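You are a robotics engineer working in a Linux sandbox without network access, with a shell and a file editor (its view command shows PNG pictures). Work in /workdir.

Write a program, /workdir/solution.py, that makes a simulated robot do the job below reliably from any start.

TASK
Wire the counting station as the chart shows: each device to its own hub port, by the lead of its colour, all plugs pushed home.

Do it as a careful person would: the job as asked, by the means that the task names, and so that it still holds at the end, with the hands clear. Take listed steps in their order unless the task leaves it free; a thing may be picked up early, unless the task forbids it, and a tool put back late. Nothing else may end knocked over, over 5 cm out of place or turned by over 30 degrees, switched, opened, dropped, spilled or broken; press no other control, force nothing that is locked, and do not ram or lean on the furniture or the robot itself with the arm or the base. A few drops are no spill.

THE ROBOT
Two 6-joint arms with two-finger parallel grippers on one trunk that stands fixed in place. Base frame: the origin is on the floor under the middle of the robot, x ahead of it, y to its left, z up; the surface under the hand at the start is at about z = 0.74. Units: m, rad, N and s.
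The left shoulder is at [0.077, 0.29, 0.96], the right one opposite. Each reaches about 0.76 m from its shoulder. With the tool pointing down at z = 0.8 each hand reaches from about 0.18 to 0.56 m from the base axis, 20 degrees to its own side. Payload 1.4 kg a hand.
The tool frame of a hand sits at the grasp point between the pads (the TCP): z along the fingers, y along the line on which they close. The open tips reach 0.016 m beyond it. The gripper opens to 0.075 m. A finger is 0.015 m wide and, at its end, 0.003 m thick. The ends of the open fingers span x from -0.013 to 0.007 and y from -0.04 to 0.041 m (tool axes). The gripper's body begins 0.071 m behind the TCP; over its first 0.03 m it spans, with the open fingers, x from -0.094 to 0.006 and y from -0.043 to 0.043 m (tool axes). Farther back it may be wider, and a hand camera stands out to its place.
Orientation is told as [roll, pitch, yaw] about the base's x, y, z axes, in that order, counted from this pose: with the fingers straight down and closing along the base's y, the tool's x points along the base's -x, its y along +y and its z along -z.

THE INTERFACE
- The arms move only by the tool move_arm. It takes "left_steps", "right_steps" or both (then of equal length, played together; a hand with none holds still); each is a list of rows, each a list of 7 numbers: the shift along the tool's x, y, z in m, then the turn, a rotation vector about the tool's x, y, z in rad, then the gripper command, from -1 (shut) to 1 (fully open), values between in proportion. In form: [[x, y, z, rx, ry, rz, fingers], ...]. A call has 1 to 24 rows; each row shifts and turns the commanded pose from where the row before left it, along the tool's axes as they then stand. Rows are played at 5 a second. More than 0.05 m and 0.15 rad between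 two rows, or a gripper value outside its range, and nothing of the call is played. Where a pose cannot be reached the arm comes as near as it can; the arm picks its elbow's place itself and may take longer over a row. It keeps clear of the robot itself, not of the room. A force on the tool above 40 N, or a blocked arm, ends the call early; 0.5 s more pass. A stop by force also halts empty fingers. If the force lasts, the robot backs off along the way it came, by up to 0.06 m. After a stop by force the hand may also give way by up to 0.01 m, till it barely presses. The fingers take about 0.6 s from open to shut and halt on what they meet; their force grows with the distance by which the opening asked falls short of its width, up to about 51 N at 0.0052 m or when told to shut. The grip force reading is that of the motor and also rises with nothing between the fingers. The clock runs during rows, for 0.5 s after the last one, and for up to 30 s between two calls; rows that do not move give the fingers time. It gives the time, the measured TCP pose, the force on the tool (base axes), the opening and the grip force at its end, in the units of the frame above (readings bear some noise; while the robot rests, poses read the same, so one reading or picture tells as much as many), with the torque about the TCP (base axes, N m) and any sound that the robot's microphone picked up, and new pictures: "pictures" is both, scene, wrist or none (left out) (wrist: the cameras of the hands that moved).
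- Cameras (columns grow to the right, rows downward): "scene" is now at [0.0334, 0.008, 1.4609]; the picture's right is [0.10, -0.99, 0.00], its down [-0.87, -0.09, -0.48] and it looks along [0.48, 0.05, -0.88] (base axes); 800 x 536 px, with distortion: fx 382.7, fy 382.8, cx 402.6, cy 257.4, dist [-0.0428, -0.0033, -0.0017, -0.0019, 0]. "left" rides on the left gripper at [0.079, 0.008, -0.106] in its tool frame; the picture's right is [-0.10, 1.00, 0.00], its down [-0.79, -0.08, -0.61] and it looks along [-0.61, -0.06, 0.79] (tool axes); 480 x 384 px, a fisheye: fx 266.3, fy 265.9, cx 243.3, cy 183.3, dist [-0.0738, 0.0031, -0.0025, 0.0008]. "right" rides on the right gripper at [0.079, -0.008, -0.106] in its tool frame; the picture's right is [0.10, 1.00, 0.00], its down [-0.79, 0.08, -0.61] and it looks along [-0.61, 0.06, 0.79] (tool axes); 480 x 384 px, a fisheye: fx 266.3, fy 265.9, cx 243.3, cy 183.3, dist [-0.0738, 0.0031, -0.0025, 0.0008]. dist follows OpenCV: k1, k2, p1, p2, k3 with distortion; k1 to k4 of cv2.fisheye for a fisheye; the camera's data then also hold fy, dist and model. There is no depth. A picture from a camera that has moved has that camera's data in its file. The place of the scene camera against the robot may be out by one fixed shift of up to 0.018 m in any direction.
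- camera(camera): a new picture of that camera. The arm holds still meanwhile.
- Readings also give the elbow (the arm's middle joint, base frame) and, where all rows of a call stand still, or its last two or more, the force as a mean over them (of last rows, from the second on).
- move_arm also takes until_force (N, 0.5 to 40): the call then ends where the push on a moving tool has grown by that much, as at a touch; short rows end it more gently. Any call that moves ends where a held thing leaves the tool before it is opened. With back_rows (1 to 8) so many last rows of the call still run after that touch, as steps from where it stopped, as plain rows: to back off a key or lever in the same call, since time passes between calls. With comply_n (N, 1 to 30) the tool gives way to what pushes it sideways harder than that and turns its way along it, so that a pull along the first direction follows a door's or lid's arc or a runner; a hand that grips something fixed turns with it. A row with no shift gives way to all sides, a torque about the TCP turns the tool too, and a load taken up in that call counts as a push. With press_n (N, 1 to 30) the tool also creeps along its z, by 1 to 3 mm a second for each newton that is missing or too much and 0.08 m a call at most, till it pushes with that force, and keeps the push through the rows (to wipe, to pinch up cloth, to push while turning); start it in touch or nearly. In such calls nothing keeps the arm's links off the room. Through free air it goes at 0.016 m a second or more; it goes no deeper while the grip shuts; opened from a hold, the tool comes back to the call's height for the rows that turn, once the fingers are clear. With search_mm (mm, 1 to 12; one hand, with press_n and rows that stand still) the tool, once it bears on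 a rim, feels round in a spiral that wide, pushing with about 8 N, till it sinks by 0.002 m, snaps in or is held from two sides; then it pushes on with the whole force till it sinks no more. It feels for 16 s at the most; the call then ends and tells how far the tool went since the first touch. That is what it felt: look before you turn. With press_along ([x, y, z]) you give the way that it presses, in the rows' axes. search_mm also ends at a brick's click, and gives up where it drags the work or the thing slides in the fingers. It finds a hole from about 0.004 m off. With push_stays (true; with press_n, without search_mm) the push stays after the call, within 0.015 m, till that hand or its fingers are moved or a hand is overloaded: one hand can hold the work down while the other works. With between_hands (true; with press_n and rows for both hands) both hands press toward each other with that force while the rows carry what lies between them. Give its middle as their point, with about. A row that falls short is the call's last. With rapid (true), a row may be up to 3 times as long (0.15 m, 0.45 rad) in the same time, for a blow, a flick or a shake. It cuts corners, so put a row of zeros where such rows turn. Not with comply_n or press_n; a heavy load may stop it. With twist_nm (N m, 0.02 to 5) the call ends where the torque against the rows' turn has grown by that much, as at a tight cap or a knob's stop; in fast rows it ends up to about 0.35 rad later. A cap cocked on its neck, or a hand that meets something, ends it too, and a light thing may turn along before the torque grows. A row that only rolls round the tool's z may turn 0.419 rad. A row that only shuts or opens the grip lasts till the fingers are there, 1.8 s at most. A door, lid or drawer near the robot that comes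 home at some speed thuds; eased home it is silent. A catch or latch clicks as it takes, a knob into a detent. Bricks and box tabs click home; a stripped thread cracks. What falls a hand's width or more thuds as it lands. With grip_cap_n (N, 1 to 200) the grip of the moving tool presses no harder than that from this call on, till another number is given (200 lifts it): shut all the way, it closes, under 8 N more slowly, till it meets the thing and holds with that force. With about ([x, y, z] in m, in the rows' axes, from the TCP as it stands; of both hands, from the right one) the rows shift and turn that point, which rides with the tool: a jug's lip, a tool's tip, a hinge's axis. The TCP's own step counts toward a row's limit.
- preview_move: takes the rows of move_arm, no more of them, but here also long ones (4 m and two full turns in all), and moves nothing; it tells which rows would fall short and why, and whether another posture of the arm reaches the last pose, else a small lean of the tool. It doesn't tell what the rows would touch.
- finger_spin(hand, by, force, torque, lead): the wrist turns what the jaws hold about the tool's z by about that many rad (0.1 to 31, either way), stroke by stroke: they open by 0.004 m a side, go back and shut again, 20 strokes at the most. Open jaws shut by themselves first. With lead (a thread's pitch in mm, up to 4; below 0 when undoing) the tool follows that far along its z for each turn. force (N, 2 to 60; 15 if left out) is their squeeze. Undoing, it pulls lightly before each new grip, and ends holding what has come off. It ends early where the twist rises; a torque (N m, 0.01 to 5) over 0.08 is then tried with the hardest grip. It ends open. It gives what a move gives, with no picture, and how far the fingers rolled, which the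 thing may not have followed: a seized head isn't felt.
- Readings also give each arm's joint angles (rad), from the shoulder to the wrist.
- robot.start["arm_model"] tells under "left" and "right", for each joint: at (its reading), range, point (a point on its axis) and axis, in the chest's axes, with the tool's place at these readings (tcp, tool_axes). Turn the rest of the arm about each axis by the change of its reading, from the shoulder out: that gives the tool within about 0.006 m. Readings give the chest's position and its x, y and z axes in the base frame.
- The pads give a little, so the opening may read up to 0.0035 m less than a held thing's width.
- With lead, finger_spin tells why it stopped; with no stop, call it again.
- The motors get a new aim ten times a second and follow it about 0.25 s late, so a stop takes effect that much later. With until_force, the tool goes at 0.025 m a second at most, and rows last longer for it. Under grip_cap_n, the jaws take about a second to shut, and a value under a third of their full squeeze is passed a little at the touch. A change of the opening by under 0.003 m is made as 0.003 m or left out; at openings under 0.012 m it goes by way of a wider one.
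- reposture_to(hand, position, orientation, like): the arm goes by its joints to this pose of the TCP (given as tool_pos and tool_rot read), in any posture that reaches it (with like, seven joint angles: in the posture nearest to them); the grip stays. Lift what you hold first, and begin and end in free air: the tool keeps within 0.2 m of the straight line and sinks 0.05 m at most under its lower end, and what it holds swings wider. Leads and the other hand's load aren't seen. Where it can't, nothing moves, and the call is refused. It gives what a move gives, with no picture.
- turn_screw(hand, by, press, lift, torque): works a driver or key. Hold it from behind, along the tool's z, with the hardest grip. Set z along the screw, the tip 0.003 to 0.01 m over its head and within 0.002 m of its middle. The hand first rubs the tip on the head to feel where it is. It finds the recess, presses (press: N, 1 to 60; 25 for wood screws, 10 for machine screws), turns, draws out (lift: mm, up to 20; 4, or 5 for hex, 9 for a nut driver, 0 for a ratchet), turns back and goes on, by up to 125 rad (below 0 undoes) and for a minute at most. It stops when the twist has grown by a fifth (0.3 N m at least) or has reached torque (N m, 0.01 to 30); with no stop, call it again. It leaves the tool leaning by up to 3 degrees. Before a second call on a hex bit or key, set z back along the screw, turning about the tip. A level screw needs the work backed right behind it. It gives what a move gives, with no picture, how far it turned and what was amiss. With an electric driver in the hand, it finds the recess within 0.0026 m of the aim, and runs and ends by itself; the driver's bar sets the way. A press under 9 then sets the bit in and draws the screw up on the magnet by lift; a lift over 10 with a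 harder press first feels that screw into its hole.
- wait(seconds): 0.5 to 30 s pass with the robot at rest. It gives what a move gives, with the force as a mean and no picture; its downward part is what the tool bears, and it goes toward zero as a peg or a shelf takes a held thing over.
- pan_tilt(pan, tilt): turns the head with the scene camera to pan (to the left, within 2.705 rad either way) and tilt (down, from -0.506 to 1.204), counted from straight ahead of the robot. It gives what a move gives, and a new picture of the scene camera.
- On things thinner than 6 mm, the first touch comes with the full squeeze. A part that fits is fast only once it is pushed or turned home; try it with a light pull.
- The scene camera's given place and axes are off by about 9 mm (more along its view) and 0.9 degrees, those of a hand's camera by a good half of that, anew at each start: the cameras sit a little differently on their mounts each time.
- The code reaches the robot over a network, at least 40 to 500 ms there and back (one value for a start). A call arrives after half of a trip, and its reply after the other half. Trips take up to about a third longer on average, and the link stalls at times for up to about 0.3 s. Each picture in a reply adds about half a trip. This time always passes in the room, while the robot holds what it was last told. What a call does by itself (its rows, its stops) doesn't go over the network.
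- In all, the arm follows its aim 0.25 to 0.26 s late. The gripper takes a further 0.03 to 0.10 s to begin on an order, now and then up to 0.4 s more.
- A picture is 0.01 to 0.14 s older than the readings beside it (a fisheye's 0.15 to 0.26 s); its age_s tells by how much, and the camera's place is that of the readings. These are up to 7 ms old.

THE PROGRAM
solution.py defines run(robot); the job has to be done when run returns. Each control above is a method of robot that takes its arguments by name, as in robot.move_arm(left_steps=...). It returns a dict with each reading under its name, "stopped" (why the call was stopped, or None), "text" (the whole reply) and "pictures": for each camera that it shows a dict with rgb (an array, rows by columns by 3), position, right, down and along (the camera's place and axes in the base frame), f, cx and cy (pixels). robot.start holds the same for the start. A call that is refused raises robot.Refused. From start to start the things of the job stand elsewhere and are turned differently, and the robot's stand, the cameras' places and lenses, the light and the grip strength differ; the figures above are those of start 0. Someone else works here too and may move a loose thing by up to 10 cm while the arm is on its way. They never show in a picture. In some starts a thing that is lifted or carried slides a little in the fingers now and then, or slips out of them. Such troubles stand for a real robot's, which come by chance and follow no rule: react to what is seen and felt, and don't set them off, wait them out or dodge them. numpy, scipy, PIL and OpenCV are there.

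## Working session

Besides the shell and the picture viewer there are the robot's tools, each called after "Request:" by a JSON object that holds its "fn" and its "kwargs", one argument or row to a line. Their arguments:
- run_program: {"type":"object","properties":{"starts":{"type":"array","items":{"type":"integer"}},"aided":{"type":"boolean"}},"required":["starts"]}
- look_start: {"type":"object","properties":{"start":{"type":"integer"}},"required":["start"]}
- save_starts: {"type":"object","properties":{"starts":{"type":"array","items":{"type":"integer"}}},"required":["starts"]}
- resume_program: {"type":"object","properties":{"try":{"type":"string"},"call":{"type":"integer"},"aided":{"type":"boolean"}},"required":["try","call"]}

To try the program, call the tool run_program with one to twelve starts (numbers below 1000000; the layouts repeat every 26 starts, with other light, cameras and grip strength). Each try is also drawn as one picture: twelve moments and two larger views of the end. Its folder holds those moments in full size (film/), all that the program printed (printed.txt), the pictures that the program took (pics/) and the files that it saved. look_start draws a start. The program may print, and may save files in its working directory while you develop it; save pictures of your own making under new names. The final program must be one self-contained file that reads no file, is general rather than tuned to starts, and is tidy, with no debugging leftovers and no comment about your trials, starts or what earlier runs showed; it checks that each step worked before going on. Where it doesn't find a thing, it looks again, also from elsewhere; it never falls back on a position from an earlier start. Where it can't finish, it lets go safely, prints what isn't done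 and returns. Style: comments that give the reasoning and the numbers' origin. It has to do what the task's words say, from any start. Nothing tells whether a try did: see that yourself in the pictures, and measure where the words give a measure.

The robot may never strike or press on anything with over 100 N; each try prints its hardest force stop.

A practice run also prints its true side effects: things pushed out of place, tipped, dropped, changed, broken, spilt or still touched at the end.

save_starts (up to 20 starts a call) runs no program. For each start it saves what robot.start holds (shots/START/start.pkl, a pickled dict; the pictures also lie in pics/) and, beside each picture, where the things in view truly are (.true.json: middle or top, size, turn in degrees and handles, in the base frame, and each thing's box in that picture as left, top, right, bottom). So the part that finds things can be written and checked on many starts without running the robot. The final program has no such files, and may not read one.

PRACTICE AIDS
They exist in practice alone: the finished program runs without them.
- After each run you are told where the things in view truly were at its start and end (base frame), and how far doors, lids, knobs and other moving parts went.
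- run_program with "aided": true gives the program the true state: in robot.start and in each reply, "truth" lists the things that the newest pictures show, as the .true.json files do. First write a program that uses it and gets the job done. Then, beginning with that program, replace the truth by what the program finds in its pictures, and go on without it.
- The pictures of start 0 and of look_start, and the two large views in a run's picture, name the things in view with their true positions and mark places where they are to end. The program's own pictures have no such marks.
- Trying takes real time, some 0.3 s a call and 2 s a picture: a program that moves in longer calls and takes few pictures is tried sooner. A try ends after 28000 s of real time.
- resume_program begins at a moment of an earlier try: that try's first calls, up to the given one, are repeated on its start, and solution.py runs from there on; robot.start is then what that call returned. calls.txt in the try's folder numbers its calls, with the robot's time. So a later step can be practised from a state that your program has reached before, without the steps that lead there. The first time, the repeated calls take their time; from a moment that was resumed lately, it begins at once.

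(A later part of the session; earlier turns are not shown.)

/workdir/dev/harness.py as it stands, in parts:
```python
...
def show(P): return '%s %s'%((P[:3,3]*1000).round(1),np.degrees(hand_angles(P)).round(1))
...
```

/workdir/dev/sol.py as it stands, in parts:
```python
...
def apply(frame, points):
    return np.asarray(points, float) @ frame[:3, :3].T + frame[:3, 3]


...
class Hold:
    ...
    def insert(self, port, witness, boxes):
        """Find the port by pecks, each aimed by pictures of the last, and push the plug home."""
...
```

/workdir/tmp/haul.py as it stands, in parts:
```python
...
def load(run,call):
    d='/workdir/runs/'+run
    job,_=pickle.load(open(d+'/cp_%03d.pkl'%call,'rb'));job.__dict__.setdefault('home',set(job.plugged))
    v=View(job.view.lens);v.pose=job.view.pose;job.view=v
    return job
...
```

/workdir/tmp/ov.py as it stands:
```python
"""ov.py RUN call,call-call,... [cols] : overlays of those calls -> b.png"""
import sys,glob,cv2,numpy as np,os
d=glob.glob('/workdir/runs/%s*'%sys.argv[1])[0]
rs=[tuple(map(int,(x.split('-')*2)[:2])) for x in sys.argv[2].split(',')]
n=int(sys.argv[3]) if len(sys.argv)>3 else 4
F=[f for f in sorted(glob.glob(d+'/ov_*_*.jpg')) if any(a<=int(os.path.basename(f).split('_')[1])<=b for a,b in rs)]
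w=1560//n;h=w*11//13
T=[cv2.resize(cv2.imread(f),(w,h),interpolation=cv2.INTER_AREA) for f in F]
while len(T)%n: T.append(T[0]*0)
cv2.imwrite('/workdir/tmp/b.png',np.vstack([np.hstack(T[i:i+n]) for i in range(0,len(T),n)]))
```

```bash
cd /workdir; cat tmp/t7.py; sed -n 95,190p runs/040_start14/log.txt | cut -c1-190
```

```text
import re,glob,sys,numpy as np
for f in sorted(sum([glob.glob('runs/%s_*/log.txt'%r) for r in sys.argv[1:]],[])):
    print(f);cur=None;out=[]
    for l in open(f):
        m=re.search(r'took (\w+) pitch (\S+) (\w+) (\w+).*held \[(.*?)\] \[(.*?)\] end in plug \[(.*?)\]',l)
        if m and m[4]!='pair':
            e=np.array(m[7].split(),float);cur=dict(call=l.split()[0],kind=m[4],col=m[3],e=e[::2],p=float(m[6].split()[1]),t=[],push=[],snap=0);out.append(cur)
        m=re.search(r'tip (\w+) \[(.*?)\] rpy \[(.*?)\] m(\S+) end \[(.*?)\] p(\S+) ',l)
        if m and cur: cur['t'].append((np.array(m[2].split(),float),float(m[4]),np.array(m[5].split(),float),float(m[6])))
        m=re.search(r'push \w+ (\d+)',l)
        if m and cur: cur['push'].append(int(m[1]))
        if 'snap' in l and cur: cur['snap']=1
    for c in out:
        if not c['t']: continue
        t=c['t'];d=lambda k:'(%4.1f %4.1f %5.1f m%.2f)'%(*(t[k][2]-c['e']),t[k][3]-c['p'],t[k][1])
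        print('  ',c['call'],'%-6s %-6s'%(c['col'],c['kind']),'n%2d'%len(t),d(0),d(min(1,len(t)-1)),d(min(2,len(t)-1)),d(-1),'snap' if c['snap'] else '----',c['push'][-6:])
 207   400   carry right pair [ -73.3 -257.3   29.8] [  0.  -17.2  28.6] (0.1,)
 212   408   part yellow flat( -79,-249,  21) s0 f0.00 m0.97 yellow slim( -70,-266,  29) s0 f0.00 m0.94 gap 4.5
 222   422 SURVEY home [1, 2, 5, 6]
 222   422   sees radi yellow flat( -69,-235,  27) s523 f0.85 m0.87 yellow slim( -53,-269,  26) s408 f0.84 m0.81
 223   422 SURVEY home [1, 2, 5, 6]
 223   422   sees radi yellow flat( -69,-235,  27) s519 f0.84 m0.88 yellow slim( -53,-269,  26) s408 f0.83 m0.82
 224   430   hover yellow slim( -55,-270,  26) s0 f0.00 m0.96 tilt 1 off [-1.5 -0.8  0.7] marks 212
 234   443   took right pitch (-0.7, False, 0) yellow slim( -56,-270,  26) s0 f0.00 m0.93 w 11.8 held [-12.1   0.   25.2] [180.  -40.3 180. ] end in plug [-19.    0.   -4.1]
 234   443   carry right slim [ -50.5 -290.4   45.4] [  0.  -40.3   0. ] (0.048, False)
 239   450     tip slim [-19.7  -1.   -1.6] rpy [-0.2  0.1 -0.1] m0.81 end [-20.4  -2.7] p-39.9 F [ 0.  1. -0.] marks 140
 241   453     tip slim [-4.7  1.1 -0.4] rpy [-0.1  1.2  0.3] m0.62 end [-19.7  -3. ] p-41.2 F [ 0. -1. -1.] marks 126
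 243   458     tip slim [ 0.2 -0.7 -0.5] rpy [-0.1 -0.1 -0.1] m0.66 end [-19.7  -3.2] p-40.8 F [-8. -1.  2.] marks 127
 245   463     tip slim [ 0.4 -0.  -0.3] rpy [-0.1  0.2  0.2] m0.63 end [-19.7  -3.2] p-40.6 F [-7.  1.  1.] marks 124
 247   468     tip slim [-0.2  0.2 -0.2] rpy [-0.1  0.7  0. ] m0.62 end [-19.7  -3.3] p-40.8 F [-5. -0. -1.] marks 128
 247   468     push slim 12
 249   471     tip slim [ 0.7 -0.4 -0.5] rpy [-0.1  0.2 -0.1] m0.61 end [-19.7  -3.2] p-41.2 F [-3.  1. -1.] marks 123
 251   476     tip slim [ 0.6 -0.8 -0.5] rpy [-0.2  0.8 -0.2] m0.57 end [-19.7  -3.3] p-41.5 F [-6.  0. -0.] marks 129
 253   482     tip slim [ 0.2  0.3 -0.3] rpy [-0.   0.5  0. ] m0.62 end [-19.7  -3.3] p-41.5 F [-8. -0.  2.] marks 126
 255   487     tip slim [ 0.2  0.1 -0.2] rpy [-0.1  0.8  0.2] m0.59 end [-19.7  -3.3] p-41.8 F [-7.  0.  3.] marks 127
 257   492     tip slim [ 0.2  0.  -0.3] rpy [-0.   2.  -0.1] m0.72 end [-19.7  -3.3] p-43.3 F [-6. -0. -1.] marks 128
 257   492     push slim 12
 259   496     tip slim [ 0.4 -0.1 -0. ] rpy [ 0.   0.5 -0.1] m0.61 end [-19.7  -3.2] p-43.3 F [-1.  1. -1.] marks 129
 261   500     tip slim [ 0.3 -0.  -0.1] rpy [-0.1  0.9 -0. ] m0.56 end [-19.7  -3.3] p-43.6 F [-5. -1. -1.] marks 130
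 263   506     tip slim [ 0.8 -0.2  0.2] rpy [-0.1  0.7  0.1] m0.64 end [-19.7  -3.2] p-43.9 F [-7.  1. -0.] marks 131
 263   506     push slim 12
 265   509     tip slim [ 1.4 -0.3  0.3] rpy [0.1 0.1 0. ] m0.53 end [-19.7  -3.2] p-44.1 F [ 1. -0. -4.] marks 128
 267   514     tip slim [-0.4  0.6  1.9] rpy [0.1 0.6 0. ] m0.63 end [-19.7  -3.4] p-44.3 F [-8.  0.  1.] marks 130
 269   519     tip slim [0.1 1.1 0.1] rpy [-0.1  0.7  0. ] m0.63 end [-19.7  -3.5] p-44.3 F [-8. -0.  1.] marks 131
 269   519     push slim 12
 271   522     tip slim [-0.3  1.2  0.4] rpy [0.1 0.4 0.2] m0.64 end [-19.7  -3.6] p-44.2 F [-2.  1. -0.] marks 130
 273   527     tip slim [ 0.6 -1.   0.2] rpy [-0.2  1.  -0. ] m0.62 end [-19.7  -3.6] p-44.7 F [-8.  0.  2.] marks 129
 275   532     tip slim [ 0.5 -1.5 -0.1] rpy [-0.1  1.5 -0.2] m0.74 end [-19.7  -3.3] p-45.6 F [-6. -0. -1.] marks 135
 277   537     tip slim [ 0.2 -0.4  2.1] rpy [ 0.   0.6 -0. ] m0.65 end [-19.7  -3.4] p-45.8 F [-10.  -0.   2.] marks 132
 279   542     tip slim [ 0.4  0.  -0.4] rpy [-0.1  0.9  0.1] m0.59 end [-19.7  -3.4] p-46.1 F [-9. -1.  3.] marks 131
 279   542     push slim 12
 281   546     tip slim [ 0.9 -0.1 -0.3] rpy [ 0.1  0.7 -0. ] m0.57 end [-19.7  -3.3] p-46.5 F [-3.  0. -0.] marks 131
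 283   550     tip slim [ 0.7  0.3 -0.5] rpy [-0.   0.9 -0.1] m0.61 end [-19.6  -3.4] p-47.0 F [-8. -1.  2.] marks 130
Setback: the tip does not find the port
 287   556    ! move_arm stopped in row 1 (right hand): the force on the tool passed its limit at 44 N (the readings are from after the stop); the commanded pose is now the measured one None
 294   568 SURVEY home [1, 2, 5, 6]
 294   568   sees radi yellow flat( -67,-233,  22) s532 f0.85 m0.90 yellow slim( -32,-287,  19) s425 f0.87 m0.85
 295   574   hover yellow slim( -34,-288,  19) s0 f0.00 m0.95 tilt 0 off [-2.2 -1.2  0.8] marks 241
 299   580   took right pitch (-0.7, False, 0) yellow slim( -36,-289,  19) s0 f0.00 m0.94 w 11.8 held [-10.4   0.   24. ] [180.  -40.6 180. ] end in plug [-16.9   0.   -3.9]
 299   580   carry right slim [ -48.5 -290.4   45.5] [  0.  -40.6   0. ] (0.048, False)
 304   588     tip slim [-16.   -1.6  -0.5] rpy [ 0.2  1.5 -0.3] m0.69 end [-18.1  -3.3] p-42.1 F [-1.  2.  0.] marks 135
 306   590     tip slim [-4.3  0.4  0. ] rpy [-0.1 -0.4  0.3] m0.79 end [-19.  -3.] p-41.8 F [-1. -0.  1.] marks 124
 308   595     tip slim [-0.1  0.4 -0.1] rpy [-0.   1.   0.2] m0.58 end [-19.  -3.] p-42.3 F [-7. -0.  1.] marks 127
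 310   600     tip slim [ 0.3 -0.3 -0.3] rpy [-0.   0.6  0.1] m0.64 end [-19.   -2.9] p-42.5 F [-7.  0.  3.] marks 123
 312   606     tip slim [ 0.4 -1.1 -0.3] rpy [-0.1  0.8 -0.2] m0.64 end [-19.  -3.] p-42.8 F [-7. -0.  2.] marks 120
 312   606     push slim 12
 314   609     tip slim [ 0.6 -1.2 -0.3] rpy [-0.1  0.3 -0.2] m0.69 end [-19.  -3.] p-42.9 F [-2. -0. -0.] marks 124
 316   614     tip slim [ 0.1  0.4 -0.4] rpy [0.1 1.  0.1] m0.58 end [-19.  -3.] p-43.2 F [-6. -1.  0.] marks 126
 318   619     tip slim [ 0.5  0.1 -0.3] rpy [-0.1  0.8 -0. ] m0.56 end [-19.  -3.] p-43.7 F [-7.  0.  0.] marks 125
 320   624     tip slim [ 0.3 -0.4 -0.1] rpy [-0.2  0.7 -0.1] m0.62 end [-19.  -3.] p-43.7 F [-6.  0.  2.] marks 125
 322   630     tip slim [ 0.4 -0.3  0.1] rpy [0.2 1.1 0.1] m0.65 end [-19.   -2.8] p-44.2 F [-6.  0.  0.] marks 128
 322   630     push slim 12
 324   633     tip slim [ 1.  -0.3 -0.2] rpy [ 0.   0.8 -0. ] m0.57 end [-19.   -2.9] p-44.6 F [ 1.  1. -4.] marks 126
 326   638     tip slim [ 0.7 -0.3  0.2] rpy [-0.2  0.9 -0. ] m0.61 end [-19.   -2.7] p-45.0 F [-7.  0. -1.] marks 126
 328   643     tip slim [ 0.3 -0.2 -0. ] rpy [-0.2  1.4  0. ] m0.61 end [-19.   -2.7] p-45.6 F [-6.  0. -2.] marks 125
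 330   648     tip slim [0.  0.1 0.1] rpy [-0.3  1.2 -0.1] m0.53 end [-19.   -2.8] p-46.1 F [-4. -0. -4.] marks 126
 332   653     tip slim [ 0.2 -0.1  0.3] rpy [-0.3  1.2 -0.2] m0.57 end [-19.   -2.8] p-46.7 F [-5. -0. -0.] marks 127
 332   653     push slim 12
 334   657     tip slim [ 1.6 -0.1  0.1] rpy [-0.2  0.7 -0.1] m0.73 end [-19.   -2.8] p-47.2 F [ 2.  0. -4.] marks 127
 336   661     tip slim [-0.  -0.5  2.8] rpy [-0.2  0.6 -0.3] m0.45 end [-19.   -2.8] p-47.2 F [-10.   0.   2.] marks 134
 338   666     tip slim [0.1 0.8 1.7] rpy [-0.3  1.2 -0.2] m0.69 end [-19.   -2.7] p-47.7 F [-7.  1.  2.] marks 131
 340   672     tip slim [-0.1  1.2  1.2] rpy [-0.3  1.   0.1] m0.61 end [-18.9  -2.8] p-48.2 F [-8.  0.  1.] marks 130
 342   677     tip slim [-0.   2.2  0.4] rpy [-0.2  0.4  0.1] m0.63 end [-18.9  -2.8] p-48.2 F [-8. -0.  1.] marks 130
 342   677     push slim 12
 344   680     tip slim [-0.4  2.3  1.1] rpy [-0.1  0.3  0.3] m0.55 end [-18.9  -2.9] p-48.4 F [-2.  0. -1.] marks 129
 346   685     tip slim [ 0.6  0.3 -0.3] rpy [-0.5 -0.2 -0.1] m0.68 end [-19.   -2.8] p-48.1 F [-8. -0.  2.] marks 129
Setback: the tip does not find the port
 349   690    ! move_arm stopped in row 1 (right hand): the force on the tool passed its limit at 56 N (the readings are from after the stop); the commanded pose is now the measured one None
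 350   691    ! move_arm stopped in row 2 (right hand): the force on the tool passed its limit at 47 N (the readings are from after the stop); the commanded pose is now the measured one None
 357   702 SURVEY home [1, 2, 5, 6]
 357   702   sees radi yellow flat( -65,-232,  22) s539 f0.86 m0.91 yellow slim( -35,-287,  12) s408 f0.85 m0.83
 358   708   hover yellow slim( -37,-287,  12) s0 f0.00 m0.95 tilt 0 off [-1.4 -0.8  0.5] marks 236
 365   718   took right pitch (-0.7, False, 0) yellow slim( -39,-288,  13) s0 f0.00 m0.94 w 11.8 held [-13.7   0.   25.7] [180.  -40.7 180. ] end in plug [-20.5   0.   -4.8]
 365   718   carry right slim [ -52.2 -290.4   44.6] [  0.  -40.7   0. ] (0.048, False)
 370   726     tip slim [-14.4  -0.6  -0.8] rpy [0.  0.3 0.2] m0.74 end [-23.   -3.5] p-41.0 F [ 0.  0. -0.] marks 139
 372   728     tip slim [-3.5  1.9 -0. ] rpy [ 0.2 -0.5  0.2] m0.81 end [-24.   -3.1] p-40.6 F [-1. -0.  0.] marks 126
 374   733     tip slim [ 0.8  0.5 -0.4] rpy [-0.1  0.6 -0. ] m0.72 end [-24.   -3.1] p-41.0 F [-8. -0.  2.] marks 124
 376   738     tip slim [ 1.2 -0.1 -0.4] rpy [ 0.1  0.5 -0. ] m0.67 end [-24.   -3.1] p-41.3 F [-6.  0. -0.] marks 125
 376   738     push slim 12
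 378   741     tip slim [ 1.3  0.1 -0.8] rpy [ 0.1  0.7 -0. ] m0.67 end [-24.   -3.3] p-41.9 F [-2. -0.  1.] marks 123
 380   746     tip slim [ 0.8  0.2 -0.1] rpy [ 0.1  0.6 -0.1] m0.52 end [-24.   -3.3] p-42.0 F [-6.  0. -2.] marks 130
 380   746     push slim 12
 382   750     tip slim [ 2.2 -0.5 -0.5] rpy [ 0.   0.6 -0.2] m0.64 end [-24.   -3.1] p-42.6 F [-0.  1. -2.] marks 126
 382   750     push slim 19
 384   755     tip slim [ 2.8 -0.3 -0.7] rpy [ 0.1  0.  -0.1] m0.74 end [-24.   -2.9] p-42.9 F [-2.  0. -4.] marks 126
 384   755     push slim 25
 385   762    ! move_arm stopped in row 24 (right hand): the arm was blocked; the commanded pose is now the measured one snap []
 391   773   inspect 7 x 0.0 m0.90 marks 210
 394   776 SURVEY home [1, 2, 5, 6, 7]
 394   776   sees radi yellow flat( -65,-231,  22) s530 f0.84 m0.94
 395   781   hover yellow flat( -67,-232,  20) s0 f0.00 m0.94 tilt 2 off [-2.2 -0.6  0.9] marks 256
 400   789   took right pitch (-0.7, False, 0) yellow flat( -68,-232,  20) s0 f0.00 m0.93 w 16.0 held [-11.9   0.   23.8] [180.  -40.2 180. ] end in plug [-18.    0.   -4.9]
```

```bash
cd /workdir; sed -n 1,60p runs/040_start18/log.txt | cut -c1-190
```

```text
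  20    50 cal left 6 True [-0.7 -0.2  0.2  4.4 -0.6  0.2]
  20    50 cal right 5 True [-0.4  0.   0.2 -0.  -2.2 -2.8]
  20    50 station [464.3  15.1 740. ] [0. 0. 0.]
  21    50 SURVEY home []
  22    50 SURVEY home []
  22    50   sees radi blue flat(-122, -76,  59) s513 f0.84 m0.94 blue jack( -81,-101,  59) s300 f0.74 m0.90
  23    57   hover blue flat(-122, -75,  59) s0 f0.00 m0.97 tilt -0 off [0.  0.7 0.5] marks 251
  23    57   hover blue jack( -81,-101,  58) s0 f0.00 m0.98 tilt 2 off [-0.1  0.3  0.8] marks 251
  23    57   pair blue pair(-103, -87,  59) s0 f0.00 m0.97 w 61.6 gap 35.0 True
  27    69   took right pitch (-0.3, False, 0) blue pair(-103, -87,  59) s0 f0.00 m0.95 w 26.4 held [-11.7   0.   16.7] [179.9 -17.2 180. ] end in plug [-16.2   0.   -4.2]
  27    69   carry right pair [-52.   22.   29.8] [  0.  -17.2   0. ] (0.1,)
  32    80   part blue flat( -53,  31,  -3) s0 f0.00 m0.83 blue jack( -52,  15,   6) s0 f0.00 m0.83 gap 2.5
  44   100 SURVEY home []
  44   100   sees radi blue flat( -31,  44,  -0) s517 f0.90 m0.95 blue jack( -38,   0,   1) s294 f0.83 m0.95
  45   100 SURVEY home []
  45   100   sees radi red flat( -27,  86,-113) s471 f0.78 m0.96 red square( -70, 107,-113) s393 f0.66 m0.98
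  46   109   hover red flat( -26,  85,-115) s0 f0.00 m0.98 tilt -1 off [ 0.2 -0.9 -0. ] marks 250
  46   109   hover red square( -70, 105,-115) s0 f0.00 m0.96 tilt 1 off [ 0.3 -1.6  0.4] marks 250
  46   109   pair red pair( -48,  95,-115) s0 f0.00 m0.96 w 63.9 gap 31.8 True
Setback: the fingers do not come down beside the plug
  70   145 SURVEY home []
  70   145   sees radi red flat( -27,  87,-114) s446 f0.73 m0.96 red square( -70, 107,-113) s414 f0.70 m0.97
  71   153   hover red flat( -28,  86,-115) s0 f0.00 m0.98 tilt -0 off [-0.2 -1.3  0.2] marks 212
  71   153   hover red square( -70, 106,-114) s0 f0.00 m0.94 tilt -0 off [ 0.1 -0.8  0.1] marks 212
  71   153   pair red pair( -48,  96,-115) s0 f0.00 m0.94 w 63.0 gap 30.9 True
Setback: the fingers do not come down beside the plug
  94   190 SURVEY home []
  94   190   sees radi red flat( -27,  87,-114) s452 f0.74 m0.96 red square( -70, 107,-113) s400 f0.68 m0.98
  95   198   hover red flat( -28,  86,-116) s0 f0.00 m0.95 tilt 1 off [-0.2 -1.1 -0.8] marks 206
  95   198   hover red square( -70, 105,-115) s0 f0.00 m0.95 tilt 0 off [-0.1 -1.3  0.2] marks 206
  95   198   pair red pair( -48,  95,-115) s0 f0.00 m0.95 w 62.9 gap 30.8 True
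  99   210   took right pitch (-0.78, True, 1) red pair( -49,  95,-116) s0 f0.00 m0.83 w 31.0 held [11.6  0.   7.8] [175.3  44.8   0. ] end in plug [-10.4   0.1  -1.1]
  99   210   carry right pair [-104.1   86.3   30.8] [ -6.4 -44.5  71. ] (0.1,)
 105   221   part red flat( -90,  96,-117) s0 f0.00 m0.88 red square^-5(-107, 106,-107) s0 f0.00 m0.84 gap 2.2
 117   240 SURVEY home []
 117   240   sees radi red flat( -80,  84,-112) s451 f0.75 m0.97 red square(-121,  94,-104) s429 f0.73 m0.96
 118   248   hover red flat( -80,  84,-112) s0 f0.00 m0.94 tilt -0 off [ 0.7  0.7 -0.2] marks 181
 118   248   hover red square(-120,  94,-104) s0 f0.00 m0.93 tilt 1 off [1.  0.2 0.3] marks 181
 118   248   pair red pair(-100,  89,-108) s0 f0.00 m0.93 w 57.9 gap 25.7 True
 122   260   took left pitch (-0.6, False, 0) red pair(-101,  88,-107) s0 f0.00 m0.92 w 31.1 held [-10.9   0.   21.3] [-179.9  -34.8 -180. ] end in plug [-16.1  -0.   -4.8]
 122   260   carry left pair [ -56.9 -100.    29. ] [ -0.  -34.4  -0. ] (0.1,)
 128   274   part red flat( -56, -94,  -4) s0 f0.00 m0.72 red square( -56,-112,   7) s0 f0.00 m0.95 gap 2.7
 140   293 SURVEY home []
 140   293   sees radi blue flat( -31,  44,  -0) s509 f0.89 m0.95 blue jack( -38,   0,   1) s306 f0.86 m0.95
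 141   293 SURVEY home []
 141   293   sees radi red flat( -42, -90,  -6) s438 f0.78 m0.91 red square( -39,-122,   9) s459 f0.81 m0.96
 142   303   hover red flat( -44, -89,  -6) s0 f0.00 m0.94 tilt 1 off [-1.6  0.4  0.3] marks 301
 147   313   took right pitch (-0.7, False, 0) red flat( -45, -89,  -5) s0 f0.00 m0.93 w 15.7 held [-11.5   0.   23.6] [180.  -40.8 180. ] end in plug [-17.5   0.   -5.1]
 147   313   carry right flat [-51.1 -66.   44.3] [  0.  -40.8   0. ] (0.048, False)
 152   320     tip flat [-16.5  -3.1   1. ] rpy [ 0.3 -0.9 -1. ] m0.60 end [-18.3  -4.7] p-39.7 F [0. 0. 0.] marks 175
 154   323     tip flat [-3.3  1.9  0.7] rpy [ 0.3 -0.8  0.4] m0.67 end [-20.  -4.] p-39.1 F [-0. -0.  1.] marks 169
 156   328     tip flat [2.4 0.1 0.4] rpy [-0.2  1.   0.1] m0.65 end [-20.  -4.] p-40.1 F [-6.  0. -1.] marks 169
 156   328     push flat 12
 158   333     tip flat [ 4.4 -0.1 -0.2] rpy [ 0.2 -0.2 -0.1] m0.44 end [-20.  -4.] p-40.1 F [-3. -0.  1.] marks 174
 158   333     push flat 19
 159   339    ! move_arm None snap []
 165   351   inspect 5 x 0.3 m0.89 marks 343
 168   356 SURVEY home [5]
 168   356   sees radi red square( -31,-119, -10) s423 f0.79 m0.94
 169   362   hover red square( -32,-119, -12) s0 f0.00 m0.97 tilt 1 off [-0.9  0.3 -0.1] marks 284
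```

```bash
cd /workdir; ls runs/040_start14 | grep -v "^ov_\|^cp_\|^top_"; ls runs/040_start14/film runs/040_start14/pics | head -30; sed -n 283,296p runs/040_start14/calls.txt | cut -c1-400; sed -n 346,354p runs/040_start14/calls.txt | cut -c1-400; sed -i "s/pitch (\\\\S+) /pitch (\\\\(.*?\\\\)) /" tmp/t7.py; python3 tmp/t7.py 040 | cut -c1-200
```

```text
calls.txt
film
film.png
log.txt
pics
printed.txt
rec.pkl
solution.py
runs/040_start14/film:
00_0s.png
01_40s.png
02_81s.png
03_146s.png
04_237s.png
05_339s.png
06_424s.png
07_537s.png
08_633s.png
09_818s.png
10_871s.png
11_987s.png

runs/040_start14/pics:
000_left.json
000_left.png
000_right.json
000_right.png
000_scene.json
000_scene.png
006_scene.json
006_scene.png
007_left.json
007_left.png
008_left.json
008_left.png
010_left.json
010_left.png
011_left.json
283 550.4 s camera
284 552.3 s move_arm
285 554.3 s move_arm
286 555.1 s move_arm
287 556.1 s move_arm
288 558.1 s move_arm
289 559.6 s move_arm
290 563.6 s move_arm
291 564.4 s reposture_to
292 567.0 s move_arm
293 567.9 s reposture_to
294 567.9 s camera
295 573.6 s move_arm
296 575.1 s move_arm
346 684.8 s camera
347 686.8 s move_arm
348 688.7 s move_arm
349 689.7 s move_arm
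350 690.9 s move_arm
351 692.9 s move_arm
352 694.1 s move_arm
353 698.1 s move_arm
354 698.9 s reposture_to
runs/040_start13/log.txt
   113 red    flat   n 4 (-1.2 -0.2   0.3 m0.69) (-2.7  0.1   1.1 m0.70) (-2.7  0.0   0.6 m0.72) (-2.8  0.0   1.3 m0.80) snap [12, 19]
   140 red    square n 5 (-2.2  0.0  -0.3 m0.77) (-2.7  0.1  -0.4 m0.69) (-2.7  0.4  -1.1 m0.67) (-2.8  0.8  -1.1 m0.60) snap [12, 19, 25]
   168 blue   flat   n 7 (-3.2 -0.9   0.4 m0.92) (-3.2 -0.9   0.5 m0.91) (-3.2 -0.5  -0.2 m0.83) (-3.2 -0.9  -0.1 m0.92) snap [12, 12, 19]
   201 blue   jack   n 4 (-0.5  0.0   0.0 m0.88) (-0.5 -0.1  -0.4 m0.91) (-0.5 -0.1   0.0 m0.89) (-0.5  0.1  -0.2 m0.88) snap [12, 19]
   270 yellow slim   n 4 (-1.9  2.3   2.9 m0.86) (-2.7  2.6   3.0 m0.88) (-2.7  2.1   3.2 m0.89) (-2.8  2.2   3.5 m0.94) snap [12, 19]
   297 yellow flat   n 4 (-4.0  0.2   0.6 m0.83) (-4.6 -0.1   0.3 m0.82) (-4.6  0.3  -0.2 m0.81) (-4.6  0.3  -0.3 m0.74) snap [12, 19]
   346 green  barrel n 4 (-1.1  0.5  -1.0 m0.78) (-1.8  0.4  -0.4 m0.85) (-1.8  0.4   0.0 m0.76) (-1.7  0.8  -1.6 m0.79) snap [12, 19]
   373 green  flat   n 4 ( 0.5 -0.1   3.3 m0.82) (-0.6  0.2   3.8 m0.76) (-0.6  0.1   2.9 m0.78) (-0.6  0.0   3.0 m0.84) snap [12, 19]
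runs/040_start14/log.txt
   77 red    flat   n 4 ( 0.0  0.1   0.3 m0.48) (-0.5  0.4   0.7 m0.57) (-0.5  0.7   0.2 m0.55) (-0.5  0.7   0.2 m0.44) snap [12, 19]
   103 red    square n 5 (-0.4 -0.2  -0.1 m0.54) (-0.9 -0.6  -2.2 m0.59) (-0.9 -0.6  -1.8 m0.55) (-0.9 -0.6  -1.8 m0.32) snap [12, 19, 25]
   132 blue   flat   n 4 (-2.2 -0.5  -1.5 m0.94) (-2.8 -0.3  -1.6 m0.77) (-2.9  0.1  -1.9 m0.91) (-2.9  0.4  -1.9 m0.91) snap [12, 19]
   160 blue   jack   n 4 (-2.2 -0.8  -2.4 m0.87) (-2.1 -0.6  -2.6 m0.90) (-2.2 -0.8  -2.5 m0.97) (-2.1 -0.4  -3.0 m0.98) snap [12, 19]
   234 yellow slim   n23 (-1.4  1.4   0.4 m0.81) (-0.7  1.1  -0.9 m0.62) (-0.7  0.9  -0.5 m0.66) (-0.6  0.7  -6.7 m0.61) ---- [12, 12, 12, 12, 12]
   299 yellow slim   n22 (-1.2  0.6  -1.5 m0.69) (-2.1  0.9  -1.2 m0.79) (-2.1  0.9  -1.7 m0.58) (-2.1  1.1  -7.5 m0.68) ---- [12, 12, 12, 12]
   365 yellow slim   n 8 (-2.5  1.3  -0.3 m0.74) (-3.5  1.7   0.1 m0.81) (-3.5  1.7  -0.3 m0.72) (-3.5  1.9  -2.2 m0.74) snap [12, 12, 19, 25]
   400 yellow flat   n 4 (-2.6  0.1   0.8 m0.78) (-3.5  0.2   0.2 m0.68) (-3.5  0.2   0.1 m0.53) (-3.6  0.2   0.0 m0.75) snap [12, 19]
   449 green  barrel n 4 ( 0.6 -0.2  -2.4 m0.95) (-0.1  0.0  -2.9 m0.88) (-0.2  0.1  -1.8 m0.91) (-0.1  0.4  -2.7 m0.86) snap [12, 19]
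   476 green  flat   n 4 ( 1.1 -0.5  -0.5 m0.89) ( 0.6 -0.6   1.1 m0.86) ( 0.6 -0.3   0.5 m0.76) ( 0.6  0.0   0.2 m0.82) snap [12, 19]
runs/040_start18/log.txt
   147 red    flat   n 4 (-0.8  0.4   1.1 m0.60) (-2.5  1.1   1.7 m0.67) (-2.5  1.1   0.7 m0.65) (-2.5  1.1   0.7 m0.44) snap [12, 19]
   174 red    square n 5 (-0.4  0.1  -1.5 m0.74) (-1.2  0.5  -4.1 m0.77) (-1.3  0.5  -3.6 m0.75) (-1.4  0.4  -3.2 m0.69) snap [12, 19, 25]
   203 blue   flat   n 4 ( 0.6  0.2   0.1 m0.96) (-0.2  0.2   0.6 m0.95) (-0.2  0.7   0.5 m0.89) (-0.2  0.8   0.5 m0.88) snap [12, 19]
   230 blue   jack   n 5 (-2.3 -0.6  -0.1 m0.93) (-2.2 -0.3   0.2 m0.92) (-2.2 -0.1   0.3 m0.94) (-2.2 -0.4  -0.3 m0.95) snap [12, 19, 25]
   302 yellow slim   n12 (-1.1  1.2  -1.5 m0.84) (-0.5  0.7  -1.6 m0.81) (-0.5  0.8  -1.5 m0.73) (-0.7  0.3  -1.2 m0.76) snap [12, 12, 12, 12, 12, 19]
   344 yellow flat   n 6 (-1.5  0.3   0.7 m0.83) (-2.4  0.6   0.2 m0.71) (-2.4  0.2  -0.1 m0.76) (-2.4  0.6  -0.2 m0.79) snap [12, 19]
   418 green  barrel n 4 (-2.4 -0.6  -3.1 m0.92) (-2.1 -0.4  -3.0 m0.85) (-2.1 -0.5  -3.7 m0.73) (-2.0 -0.5  -4.0 m0.87) snap [12, 19]
   444 green  flat   n 4 ( 0.2 -1.5  -0.4 m0.77) (-0.4 -1.0  -0.5 m0.81) (-0.4 -1.4  -0.3 m0.86) (-0.4 -1.4   0.1 m0.82) snap [12, 19]
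runs/040_start19/log.txt
   94 red    flat   n 4 (-0.4  0.2   0.5 m0.60) (-1.3  0.6   1.7 m0.59) (-1.3  0.5   1.2 m0.70) (-1.4  0.5   0.9 m0.69) snap [12, 19]
   121 red    square n 5 (-0.4  0.3  -0.7 m0.74) (-0.8  0.5  -2.3 m0.71) (-0.8  0.7  -2.6 m0.60) (-0.9  0.6  -2.2 m0.49) snap [12, 19, 25]
   150 blue   flat   n 4 (-1.3 -1.1  -0.8 m0.94) (-1.8 -0.8   0.3 m0.92) (-1.8 -0.8   0.3 m0.88) (-1.6 -0.5  -0.8 m0.86) snap [12, 19]
   178 blue   jack   n 5 (-3.1  0.0  -0.7 m0.91) (-3.2  0.4  -1.1 m0.87) (-3.2  0.2  -0.8 m0.96) (-3.2  0.6  -1.2 m0.95) snap [12, 19, 25]
   249 yellow slim   n 4 (-2.3  1.2  -0.2 m0.82) (-4.5  0.9   0.3 m0.90) (-4.6  1.2   0.0 m0.87) (-4.6  1.2  -0.1 m0.83) snap [12, 19]
   276 yellow flat   n 4 (-2.9  0.5   1.4 m0.78) (-3.7  0.5   1.6 m0.69) (-3.8  0.2   1.9 m0.78) (-3.8  0.0   1.4 m0.83) snap [12, 19]
   345 green  barrel n 4 (-3.9  3.4  10.5 m0.69) (-4.7  3.4  10.8 m0.72) (-4.8  3.8  11.4 m0.81) (-4.8  4.1  11.2 m0.76) snap [12, 19]
   372 green  flat   n 4 ( 1.7 -1.5  -2.0 m0.94) ( 2.5 -0.8  -1.7 m0.91) ( 2.4 -1.2  -1.5 m0.76) ( 2.3 -1.4  -1.2 m0.89) snap [12, 19]
runs/040_start22/log.txt
   74 red    flat   n 4 ( 0.0  0.0   0.5 m0.59) (-0.4  0.2   0.7 m0.55) (-0.5  0.0   1.0 m0.71) (-0.5 -0.2   1.0 m0.61) snap [12, 19]
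   101 red    square n 5 (-3.3  0.4   0.1 m0.82) (-3.4  0.6  -1.0 m0.73) (-3.5  0.5  -0.7 m0.76) (-3.7  0.5   0.0 m0.79) snap [12, 19, 25]
   131 blue   flat   n 4 ( 0.7  0.7   2.0 m0.95) (-0.4  1.0   3.0 m0.84) (-0.4  0.9   2.7 m0.94) (-0.3  1.2   2.2 m0.85) snap [12, 19]
   168 blue   jack   n 5 (-1.2  1.2   3.3 m0.92) (-1.1  0.9   3.6 m0.95) (-1.1  0.9   2.7 m0.91) (-1.2  1.2   2.5 m0.93) snap [12, 19, 25]
   239 yellow slim   n 4 (-1.7  1.2  -3.1 m0.87) (-2.2  1.2  -2.3 m0.96) (-2.2  1.1  -2.6 m0.90) (-2.3  1.2  -2.6 m0.89) snap [12, 19]
   266 yellow flat   n 4 (-2.9 -0.1   0.2 m0.85) (-3.6  0.2  -0.2 m0.84) (-3.6 -0.3  -0.1 m0.78) (-3.7 -0.1  -0.1 m0.84) snap [12, 19]
   316 green  barrel n 4 ( 0.3  1.2   0.8 m0.94) ( 0.0  1.3   0.2 m0.85) ( 0.0  1.4   0.9 m0.84) ( 0.0  1.4   1.3 m0.83) snap [12, 19]
   343 green  flat   n 4 (-0.9 -0.1   0.9 m0.78) (-1.8 -0.2   1.8 m0.78) (-1.8  0.3   2.0 m0.85) (-1.8  0.3   2.0 m0.90) snap [12, 19]
runs/040_start25/log.txt
   73 red    flat   n 4 (-0.6 -0.3  -0.8 m0.76) (-3.0 -0.1  -1.3 m0.82) (-3.0  0.3  -1.0 m0.69) (-3.0  0.2  -1.1 m0.66) snap [12, 19]
   100 red    square n 5 (-3.7 -0.1  -1.0 m0.84) (-4.0  0.6  -3.0 m0.68) (-4.1  0.8  -2.2 m0.75) (-4.3  0.9  -1.4 m0.72) snap [12, 19, 25]
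   129 blue   flat   n 4 (-3.2  1.8   1.5 m0.88) (-3.8  1.8   1.7 m0.90) (-3.9  2.0   1.9 m0.89) (-3.9  1.7   2.5 m0.89) snap [12, 19]
   156 blue   jack   n 4 (-3.9  1.0   1.0 m0.86) (-3.8  1.1   1.5 m0.67) (-3.9  1.0   1.7 m0.92) (-3.9  1.0   1.5 m0.93) snap [12, 19]
   226 yellow slim   n 6 (-3.4  0.6  -1.5 m0.87) (-3.8  0.4  -1.1 m0.87) (-3.8  0.6  -1.5 m0.82) (-3.9  0.7  -1.8 m0.91) snap [12, 12, 19]
   257 yellow flat   n 4 (-2.4 -0.7   0.0 m0.79) (-4.4 -0.6  -0.3 m0.82) (-4.3 -0.8  -1.2 m0.89) (-4.3 -0.2  -1.2 m0.73) snap [12, 19]
   306 green  barrel n 4 (-1.0  1.5   1.2 m0.92) (-2.3  1.2   1.5 m0.77) (-2.3  1.4   1.6 m0.79) (-2.4  1.6   2.1 m0.77) snap [12, 19]
   333 green  flat   n 4 (-1.3  0.9   2.9 m0.84) (-1.4  0.9   2.9 m0.82) (-1.5  1.1   2.9 m0.75) (-1.5  1.1   3.1 m0.61) snap [12, 19]
```

```bash
cd /workdir; for s in 040_start13 040_start18 040_start19 040_start22 040_start25 035_start34 035_start38 034_start26 034_start29; do echo == $s; grep "tip slim\|push slim" runs/$s/log.txt | cut -c1-130; done; python3 tmp/ov.py 040_start14 239-269 6
```

```text
== 040_start13
 275   542     tip slim [-16.5   0.8   0.3] rpy [ 0.1 -3.   0.1] m0.86 end [-20.   -3.3] p-40.8 F [-0.  0.  0.] marks 133
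 277   545     tip slim [-3.6  1.7 -0.2] rpy [-0.1 -0.1  0.1] m0.88 end [-20.8  -3. ] p-40.7 F [-0. -1.  0.] marks 121
 279   550     tip slim [ 1.8  0.5 -0.4] rpy [ 0.1 -0.1  0.2] m0.89 end [-20.8  -3.5] p-40.5 F [-6. -1. -1.] marks 120
 279   550     push slim 12
 281   553     tip slim [ 2.8  0.2 -0.2] rpy [ 0.  -0.4  0.2] m0.94 end [-20.9  -3.4] p-40.2 F [-1. -0. -1.] marks 123
 281   553     push slim 19
== 040_start18
 307   677     tip slim [-18.8  -0.5  -1.7] rpy [ 0.1  1.7 -0. ] m0.84 end [-18.7  -2.9] p-40.8 F [-0. -0.  0.] marks 131
 309   680     tip slim [-5.3  2.   0.8] rpy [0.1 0.3 0.3] m0.81 end [-18.1  -3.4] p-40.9 F [ 0. -0. -0.] marks 122
 311   686     tip slim [ 0.9  0.  -0.4] rpy [-0.   0.1 -0.1] m0.73 end [-18.1  -3.3] p-40.8 F [-8.  0.  1.] marks 119
 311   686     push slim 12
 313   690     tip slim [ 2.  -0.1 -0.2] rpy [-0.1 -0.2  0. ] m0.73 end [-18.1  -3.5] p-40.7 F [-2.  1.  0.] marks 119
 315   697     tip slim [ 0.9 -0.2 -0. ] rpy [-0.1 -0.2 -0. ] m0.77 end [-18.2  -3.4] p-40.3 F [-8.  1.  1.] marks 119
 315   697     push slim 12
 317   701     tip slim [ 1.7 -0.1  0. ] rpy [-0.2 -0.2  0. ] m0.74 end [-18.2  -3.6] p-40.3 F [-3.  1.  1.] marks 119
 319   707     tip slim [1.  0.  0.1] rpy [-0.1  0.4 -0.1] m0.72 end [-18.2  -3.4] p-40.3 F [-8. -0.  2.] marks 122
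 319   707     push slim 12
 321   711     tip slim [ 1.8 -0.1  0.2] rpy [-0.2 -0.2 -0.2] m0.75 end [-18.2  -3.7] p-40.3 F [-2. -0. -2.] marks 122
 323   717     tip slim [0.8 0.5 0.6] rpy [-0.2  0.2  0. ] m0.80 end [-18.3  -3.8] p-40.3 F [-10.  -2.   2.] marks 121
 323   717     push slim 12
 325   722     tip slim [ 1.9 -0.1  0.5] rpy [-0.1 -0.1 -0.1] m0.76 end [-18.3  -3.8] p-40.4 F [-3. -0. -0.] marks 121
 327   728     tip slim [0.8 0.9 0.5] rpy [-0.2  0.2  0.1] m0.74 end [-18.3  -3.7] p-40.5 F [-9. -0.  3.] marks 122
 327   728     push slim 12
 329   732     tip slim [ 2.5 -0.1  0.4] rpy [-0.2 -0.2  0. ] m0.76 end [-18.3  -3.8] p-40.5 F [-3.  1.  2.] marks 121
 329   732     push slim 19
== 040_start19
 254   523     tip slim [-16.9  -0.2  -0.4] rpy [-0.1  0.5  0.1] m0.82 end [-18.6  -3.1] p-40.2 F [-1.  0. -0.] marks 141
 256   526     tip slim [-2.   2.   0.6] rpy [-0.1 -0.8  0.3] m0.90 end [-20.8  -3.4] p-39.7 F [-1.  0.  1.] marks 127
 258   531     tip slim [3.7 0.6 0.1] rpy [-0.   0.   0.2] m0.87 end [-20.9  -3.1] p-40.0 F [-7.  0.  1.] marks 124
 258   531     push slim 12
 260   535     tip slim [4.8 0.1 0.1] rpy [ 0.1 -0.   0.1] m0.83 end [-20.9  -3.1] p-40.1 F [-2.  1. -1.] marks 123
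 260   535     push slim 19
== 040_start22
 244   457     tip slim [-17.9  -0.3  -3. ] rpy [-0.1  3.3  0.2] m0.87 end [-20.7  -2.8] p-42.1 F [-1.  1.  1.] marks 135
 246   459     tip slim [-3.1  1.7  1.4] rpy [ 0.1 -1.   0.2] m0.96 end [-21.2  -2.8] p-41.3 F [-1. -0. -1.] marks 125
 248   464     tip slim [ 2.4  0.3 -0.3] rpy [-0.1  0.5  0.1] m0.90 end [-21.2  -2.9] p-41.6 F [-7. -1.  0.] marks 124
 248   464     push slim 12
 250   467     tip slim [ 3.5 -0.2 -0.6] rpy [ 0.1  0.  -0. ] m0.89 end [-21.3  -2.8] p-41.6 F [-2.  1. -2.] marks 124
 250   467     push slim 19
== 040_start25
 231   445     tip slim [-16.1  -0.   -1.3] rpy [0.1 1.6 0.3] m0.87 end [-20.4  -2.5] p-42.9 F [-0.  0.  0.] marks 140
 233   448     tip slim [-4.5  1.5  1.2] rpy [ 0.1 -0.3  0.1] m0.87 end [-20.8  -2.7] p-42.5 F [-0.  1.  0.] marks 128
 235   452     tip slim [ 1.1  0.5 -0.7] rpy [-0.   0.5  0. ] m0.82 end [-20.8  -2.5] p-42.9 F [-9.  1.  1.] marks 125
 235   452     push slim 12
 237   456     tip slim [ 1.5  0.7 -0.4] rpy [-0.   0.3  0.1] m0.92 end [-20.9  -2.6] p-42.8 F [-2. -1. -0.] marks 122
 239   460     tip slim [ 1.7  0.2 -0.5] rpy [-0.2  0.8  0.1] m0.84 end [-20.9  -2.6] p-43.4 F [-8. -1.  0.] marks 125
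 239   460     push slim 12
 241   464     tip slim [ 2.5  0.  -0.4] rpy [ 0.1 -0.1 -0. ] m0.91 end [-20.9  -2.4] p-43.2 F [-1.  1. -4.] marks 126
 241   464     push slim 19
== 035_start34
 317   647     tip slim [-16.5  -0.3  -1.3] rpy [-0.1  0.4  0.1] m0.77 end [-19.8  -1.8] p-39.6 F [-0. -0.  0.] marks 129
 319   650     tip slim [-3.9  2.6 -0.3] rpy [0.1 1.  0.4] m0.73 end [-20.4  -1.8] p-40.7 F [-1. -0. -1.] marks 114
 321   654     tip slim [ 1.5 -1.3 -0.5] rpy [-0.  -0.3 -0. ] m0.79 end [-20.9  -1.8] p-40.2 F [-7.  1.  0.] marks 109
 321   654     push slim 12
 323   658     tip slim [ 3.2 -0.8 -0.6] rpy [ 0.4 -0.1  0.2] m0.76 end [-21.6  -1.7] p-40.2 F [-2. -0. -1.] marks 110
 323   658     push slim 19
== 035_start38
 235   487     tip slim [-12.6   0.    0.4] rpy [ 0.1  0.6 -0.1] m0.87 end [-21.   -3.8] p-42.7 F [-1.  1. -1.] marks 143
 237   489     tip slim [-3.7 -0.8  0.4] rpy [0.  0.2 0.1] m0.88 end [-21.8  -3.7] p-42.9 F [-0. -0.  0.] marks 130
 239   494     tip slim [ 2.5 -0.  -0.9] rpy [-0.1  1.  -0.1] m0.86 end [-22.5  -3.4] p-43.5 F [-8. -0.  1.] marks 123
 239   494     push slim 12
 241   498     tip slim [ 3.4 -0.5 -0.7] rpy [-0.4 -0.2 -0.1] m0.88 end [-22.9  -3.3] p-43.2 F [-0.  1. -4.] marks 127
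 241   498     push slim 19
== 034_start26
 240   489     tip slim [-17.6  -0.4   0.2] rpy [ 0.1 -0.   0.2] m0.85 end [-19.5  -3.1] p-40.3 F [0. 0. 1.] marks 120
 242   492     tip slim [-4.5  1.6  0.5] rpy [0.2 0.2 0.1] m0.75 end [-19.9  -3. ] p-40.6 F [0. 1. 1.] marks 103
 244   497     tip slim [ 2.4 -0.9 -0.9] rpy [ 0.1  0.5 -0.1] m0.76 end [-20.8  -2.9] p-40.7 F [-7. -0.  0.] marks 101
 246   500     tip slim [ 3.2 -0.7 -0.7] rpy [ 0.2 -0.3  0.2] m0.78 end [-21.8  -2.9] p-40.3 F [-2.  0. -1.] marks 97
== 034_start29
 239   447     tip slim [-17.   -0.5  -1.4] rpy [-0.2  0.1  0. ] m0.84 end [-19.5  -3. ] p-40.9 F [-1.  1. -0.] marks 140
 241   450     tip slim [-3.3  1.5 -0. ] rpy [-0.1  0.8  0.2] m0.80 end [-19.8  -3.3] p-41.6 F [-0. -0.  1.] marks 128
 243   454     tip slim [ 2.8 -0.7 -0.5] rpy [-0.   0.2  0.1] m0.77 end [-20.8  -3.2] p-41.8 F [-7. -0.  3.] marks 129
 245   458     tip slim [ 4.6 -0.6 -0.3] rpy [ 0.2 -0.6  0.1] m0.79 end [-21.3  -3. ] p-41.3 F [-1.  0. -2.] marks 129
```

```bash
cd /workdir; cat > tmp/t13.py <<'EOF'
import sys;sys.path.insert(0,'/workdir/tmp')
from haul import *
run,lo,hi=sys.argv[1],int(sys.argv[2]),int(sys.argv[3])
R=pickle.load(open('/workdir/runs/%s/rec.pkl'%run,'rb'))
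for r in R:
    if lo<=r['call']<=hi: print(r['call'],r['side'],show(r['tool']),'end',(apply(r['tool'],FINGER_END)*1000).round(1),'lag',((r['read'][:3,3]-r['command'][:3,3])*1000).round(1),'j',r['joints'].round(2))
EOF
python3 tmp/t13.py 040_start18 45 99; ls runs/040_start18/pics | sed -n 30,60p
```

```text
46 left [-47.7  91.9  74.6] [ -5.3 -16.6  68.1] end [-46.4  91.1  57.9] lag [ 1.8 -0.1  3.5] j [0.56 0.52 1.81 0.69 1.88 1.71]
50 left [-55.6  94.6  22.6] [ -3.4 -17.9  65.8] end [-54.7  94.3   5.9] lag [-2.3  1.7 14.1] j [0.58 0.63 1.87 0.53 1.9  1.7 ]
55 left [-56.1  93.3  18.7] [ -3.6 -17.4  66.8] end [-55.2  92.9   2. ] lag [-4.8  3.   5.9] j [0.58 0.64 1.88 0.52 1.89 1.72]
59 left [-56.6  93.1  21.3] [ -3.4 -17.2  66. ] end [-55.8  92.6   4.6] lag [-4.2  1.3  3.8] j [0.58 0.63 1.88 0.53 1.89 1.7 ]
64 left [-56.5  93.5  21.2] [ -3.6 -17.2  65.9] end [-55.6  93.    4.5] lag [-4.6  0.6  5.1] j [0.58 0.63 1.88 0.52 1.89 1.7 ]
71 right [-49.9  94.1  75.6] [ -5.  -17.4  67.5] end [-48.6  93.5  58.9] lag [ 1.1 -0.5  4.1] j [ 0.9   1.02  0.92  0.86  1.61 -0.23]
74 right [-52.   95.2  25.4] [ -4.8 -17.6  66.9] end [-50.7  94.7   8.7] lag [0.5 2.3 9. ] j [ 0.9   1.09  1.01  0.7   1.61 -0.21]
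79 right [-52.8  93.8  26.7] [ -4.6 -17.5  65.7] end [-51.7  93.3  10. ] lag [-2.6  4.2 11. ] j [ 0.9   1.08  1.02  0.7   1.61 -0.2 ]
84 right [-52.9  95.3  24.8] [ -4.6 -17.2  66.1] end [-51.7  94.7   8.1] lag [-2.3  6.3 11. ] j [ 0.9   1.09  0.99  0.72  1.61 -0.2 ]
88 right [-51.5  94.9  28.5] [ -4.7 -17.7  66.2] end [-50.3  94.5  11.8] lag [-1.9  4.4 11.7] j [ 0.9   1.08  1.    0.71  1.61 -0.2 ]
95 right [-52.   86.6  73. ] [ -6.9 -44.6  70.6] end [-47.7  93.1  58.2] lag [1.8 0.5 4.4] j [ 0.84  0.67  1.78 -0.1   1.44 -0.24]
98 right [-54.2  85.   18.7] [ -6.6 -44.6  69.4] end [-49.8  91.5   3.9] lag [1.9 1.5 5.9] j [ 0.85  0.8   1.81 -0.27  1.46 -0.22]
024_right.png
028_scene.json
028_scene.png
029_scene.json
029_scene.png
030_right.json
030_right.png
034_right.json
034_right.png
042_right.json
042_right.png
057_scene.json
057_scene.png
058_scene.json
058_scene.png
059_left.json
059_left.png
064_left.json
064_left.png
070_left.json
070_left.png
075_left.json
075_left.png
081_left.json
081_left.png
089_scene.json
089_scene.png
090_right.json
090_right.png
094_right.json
094_right.png
```

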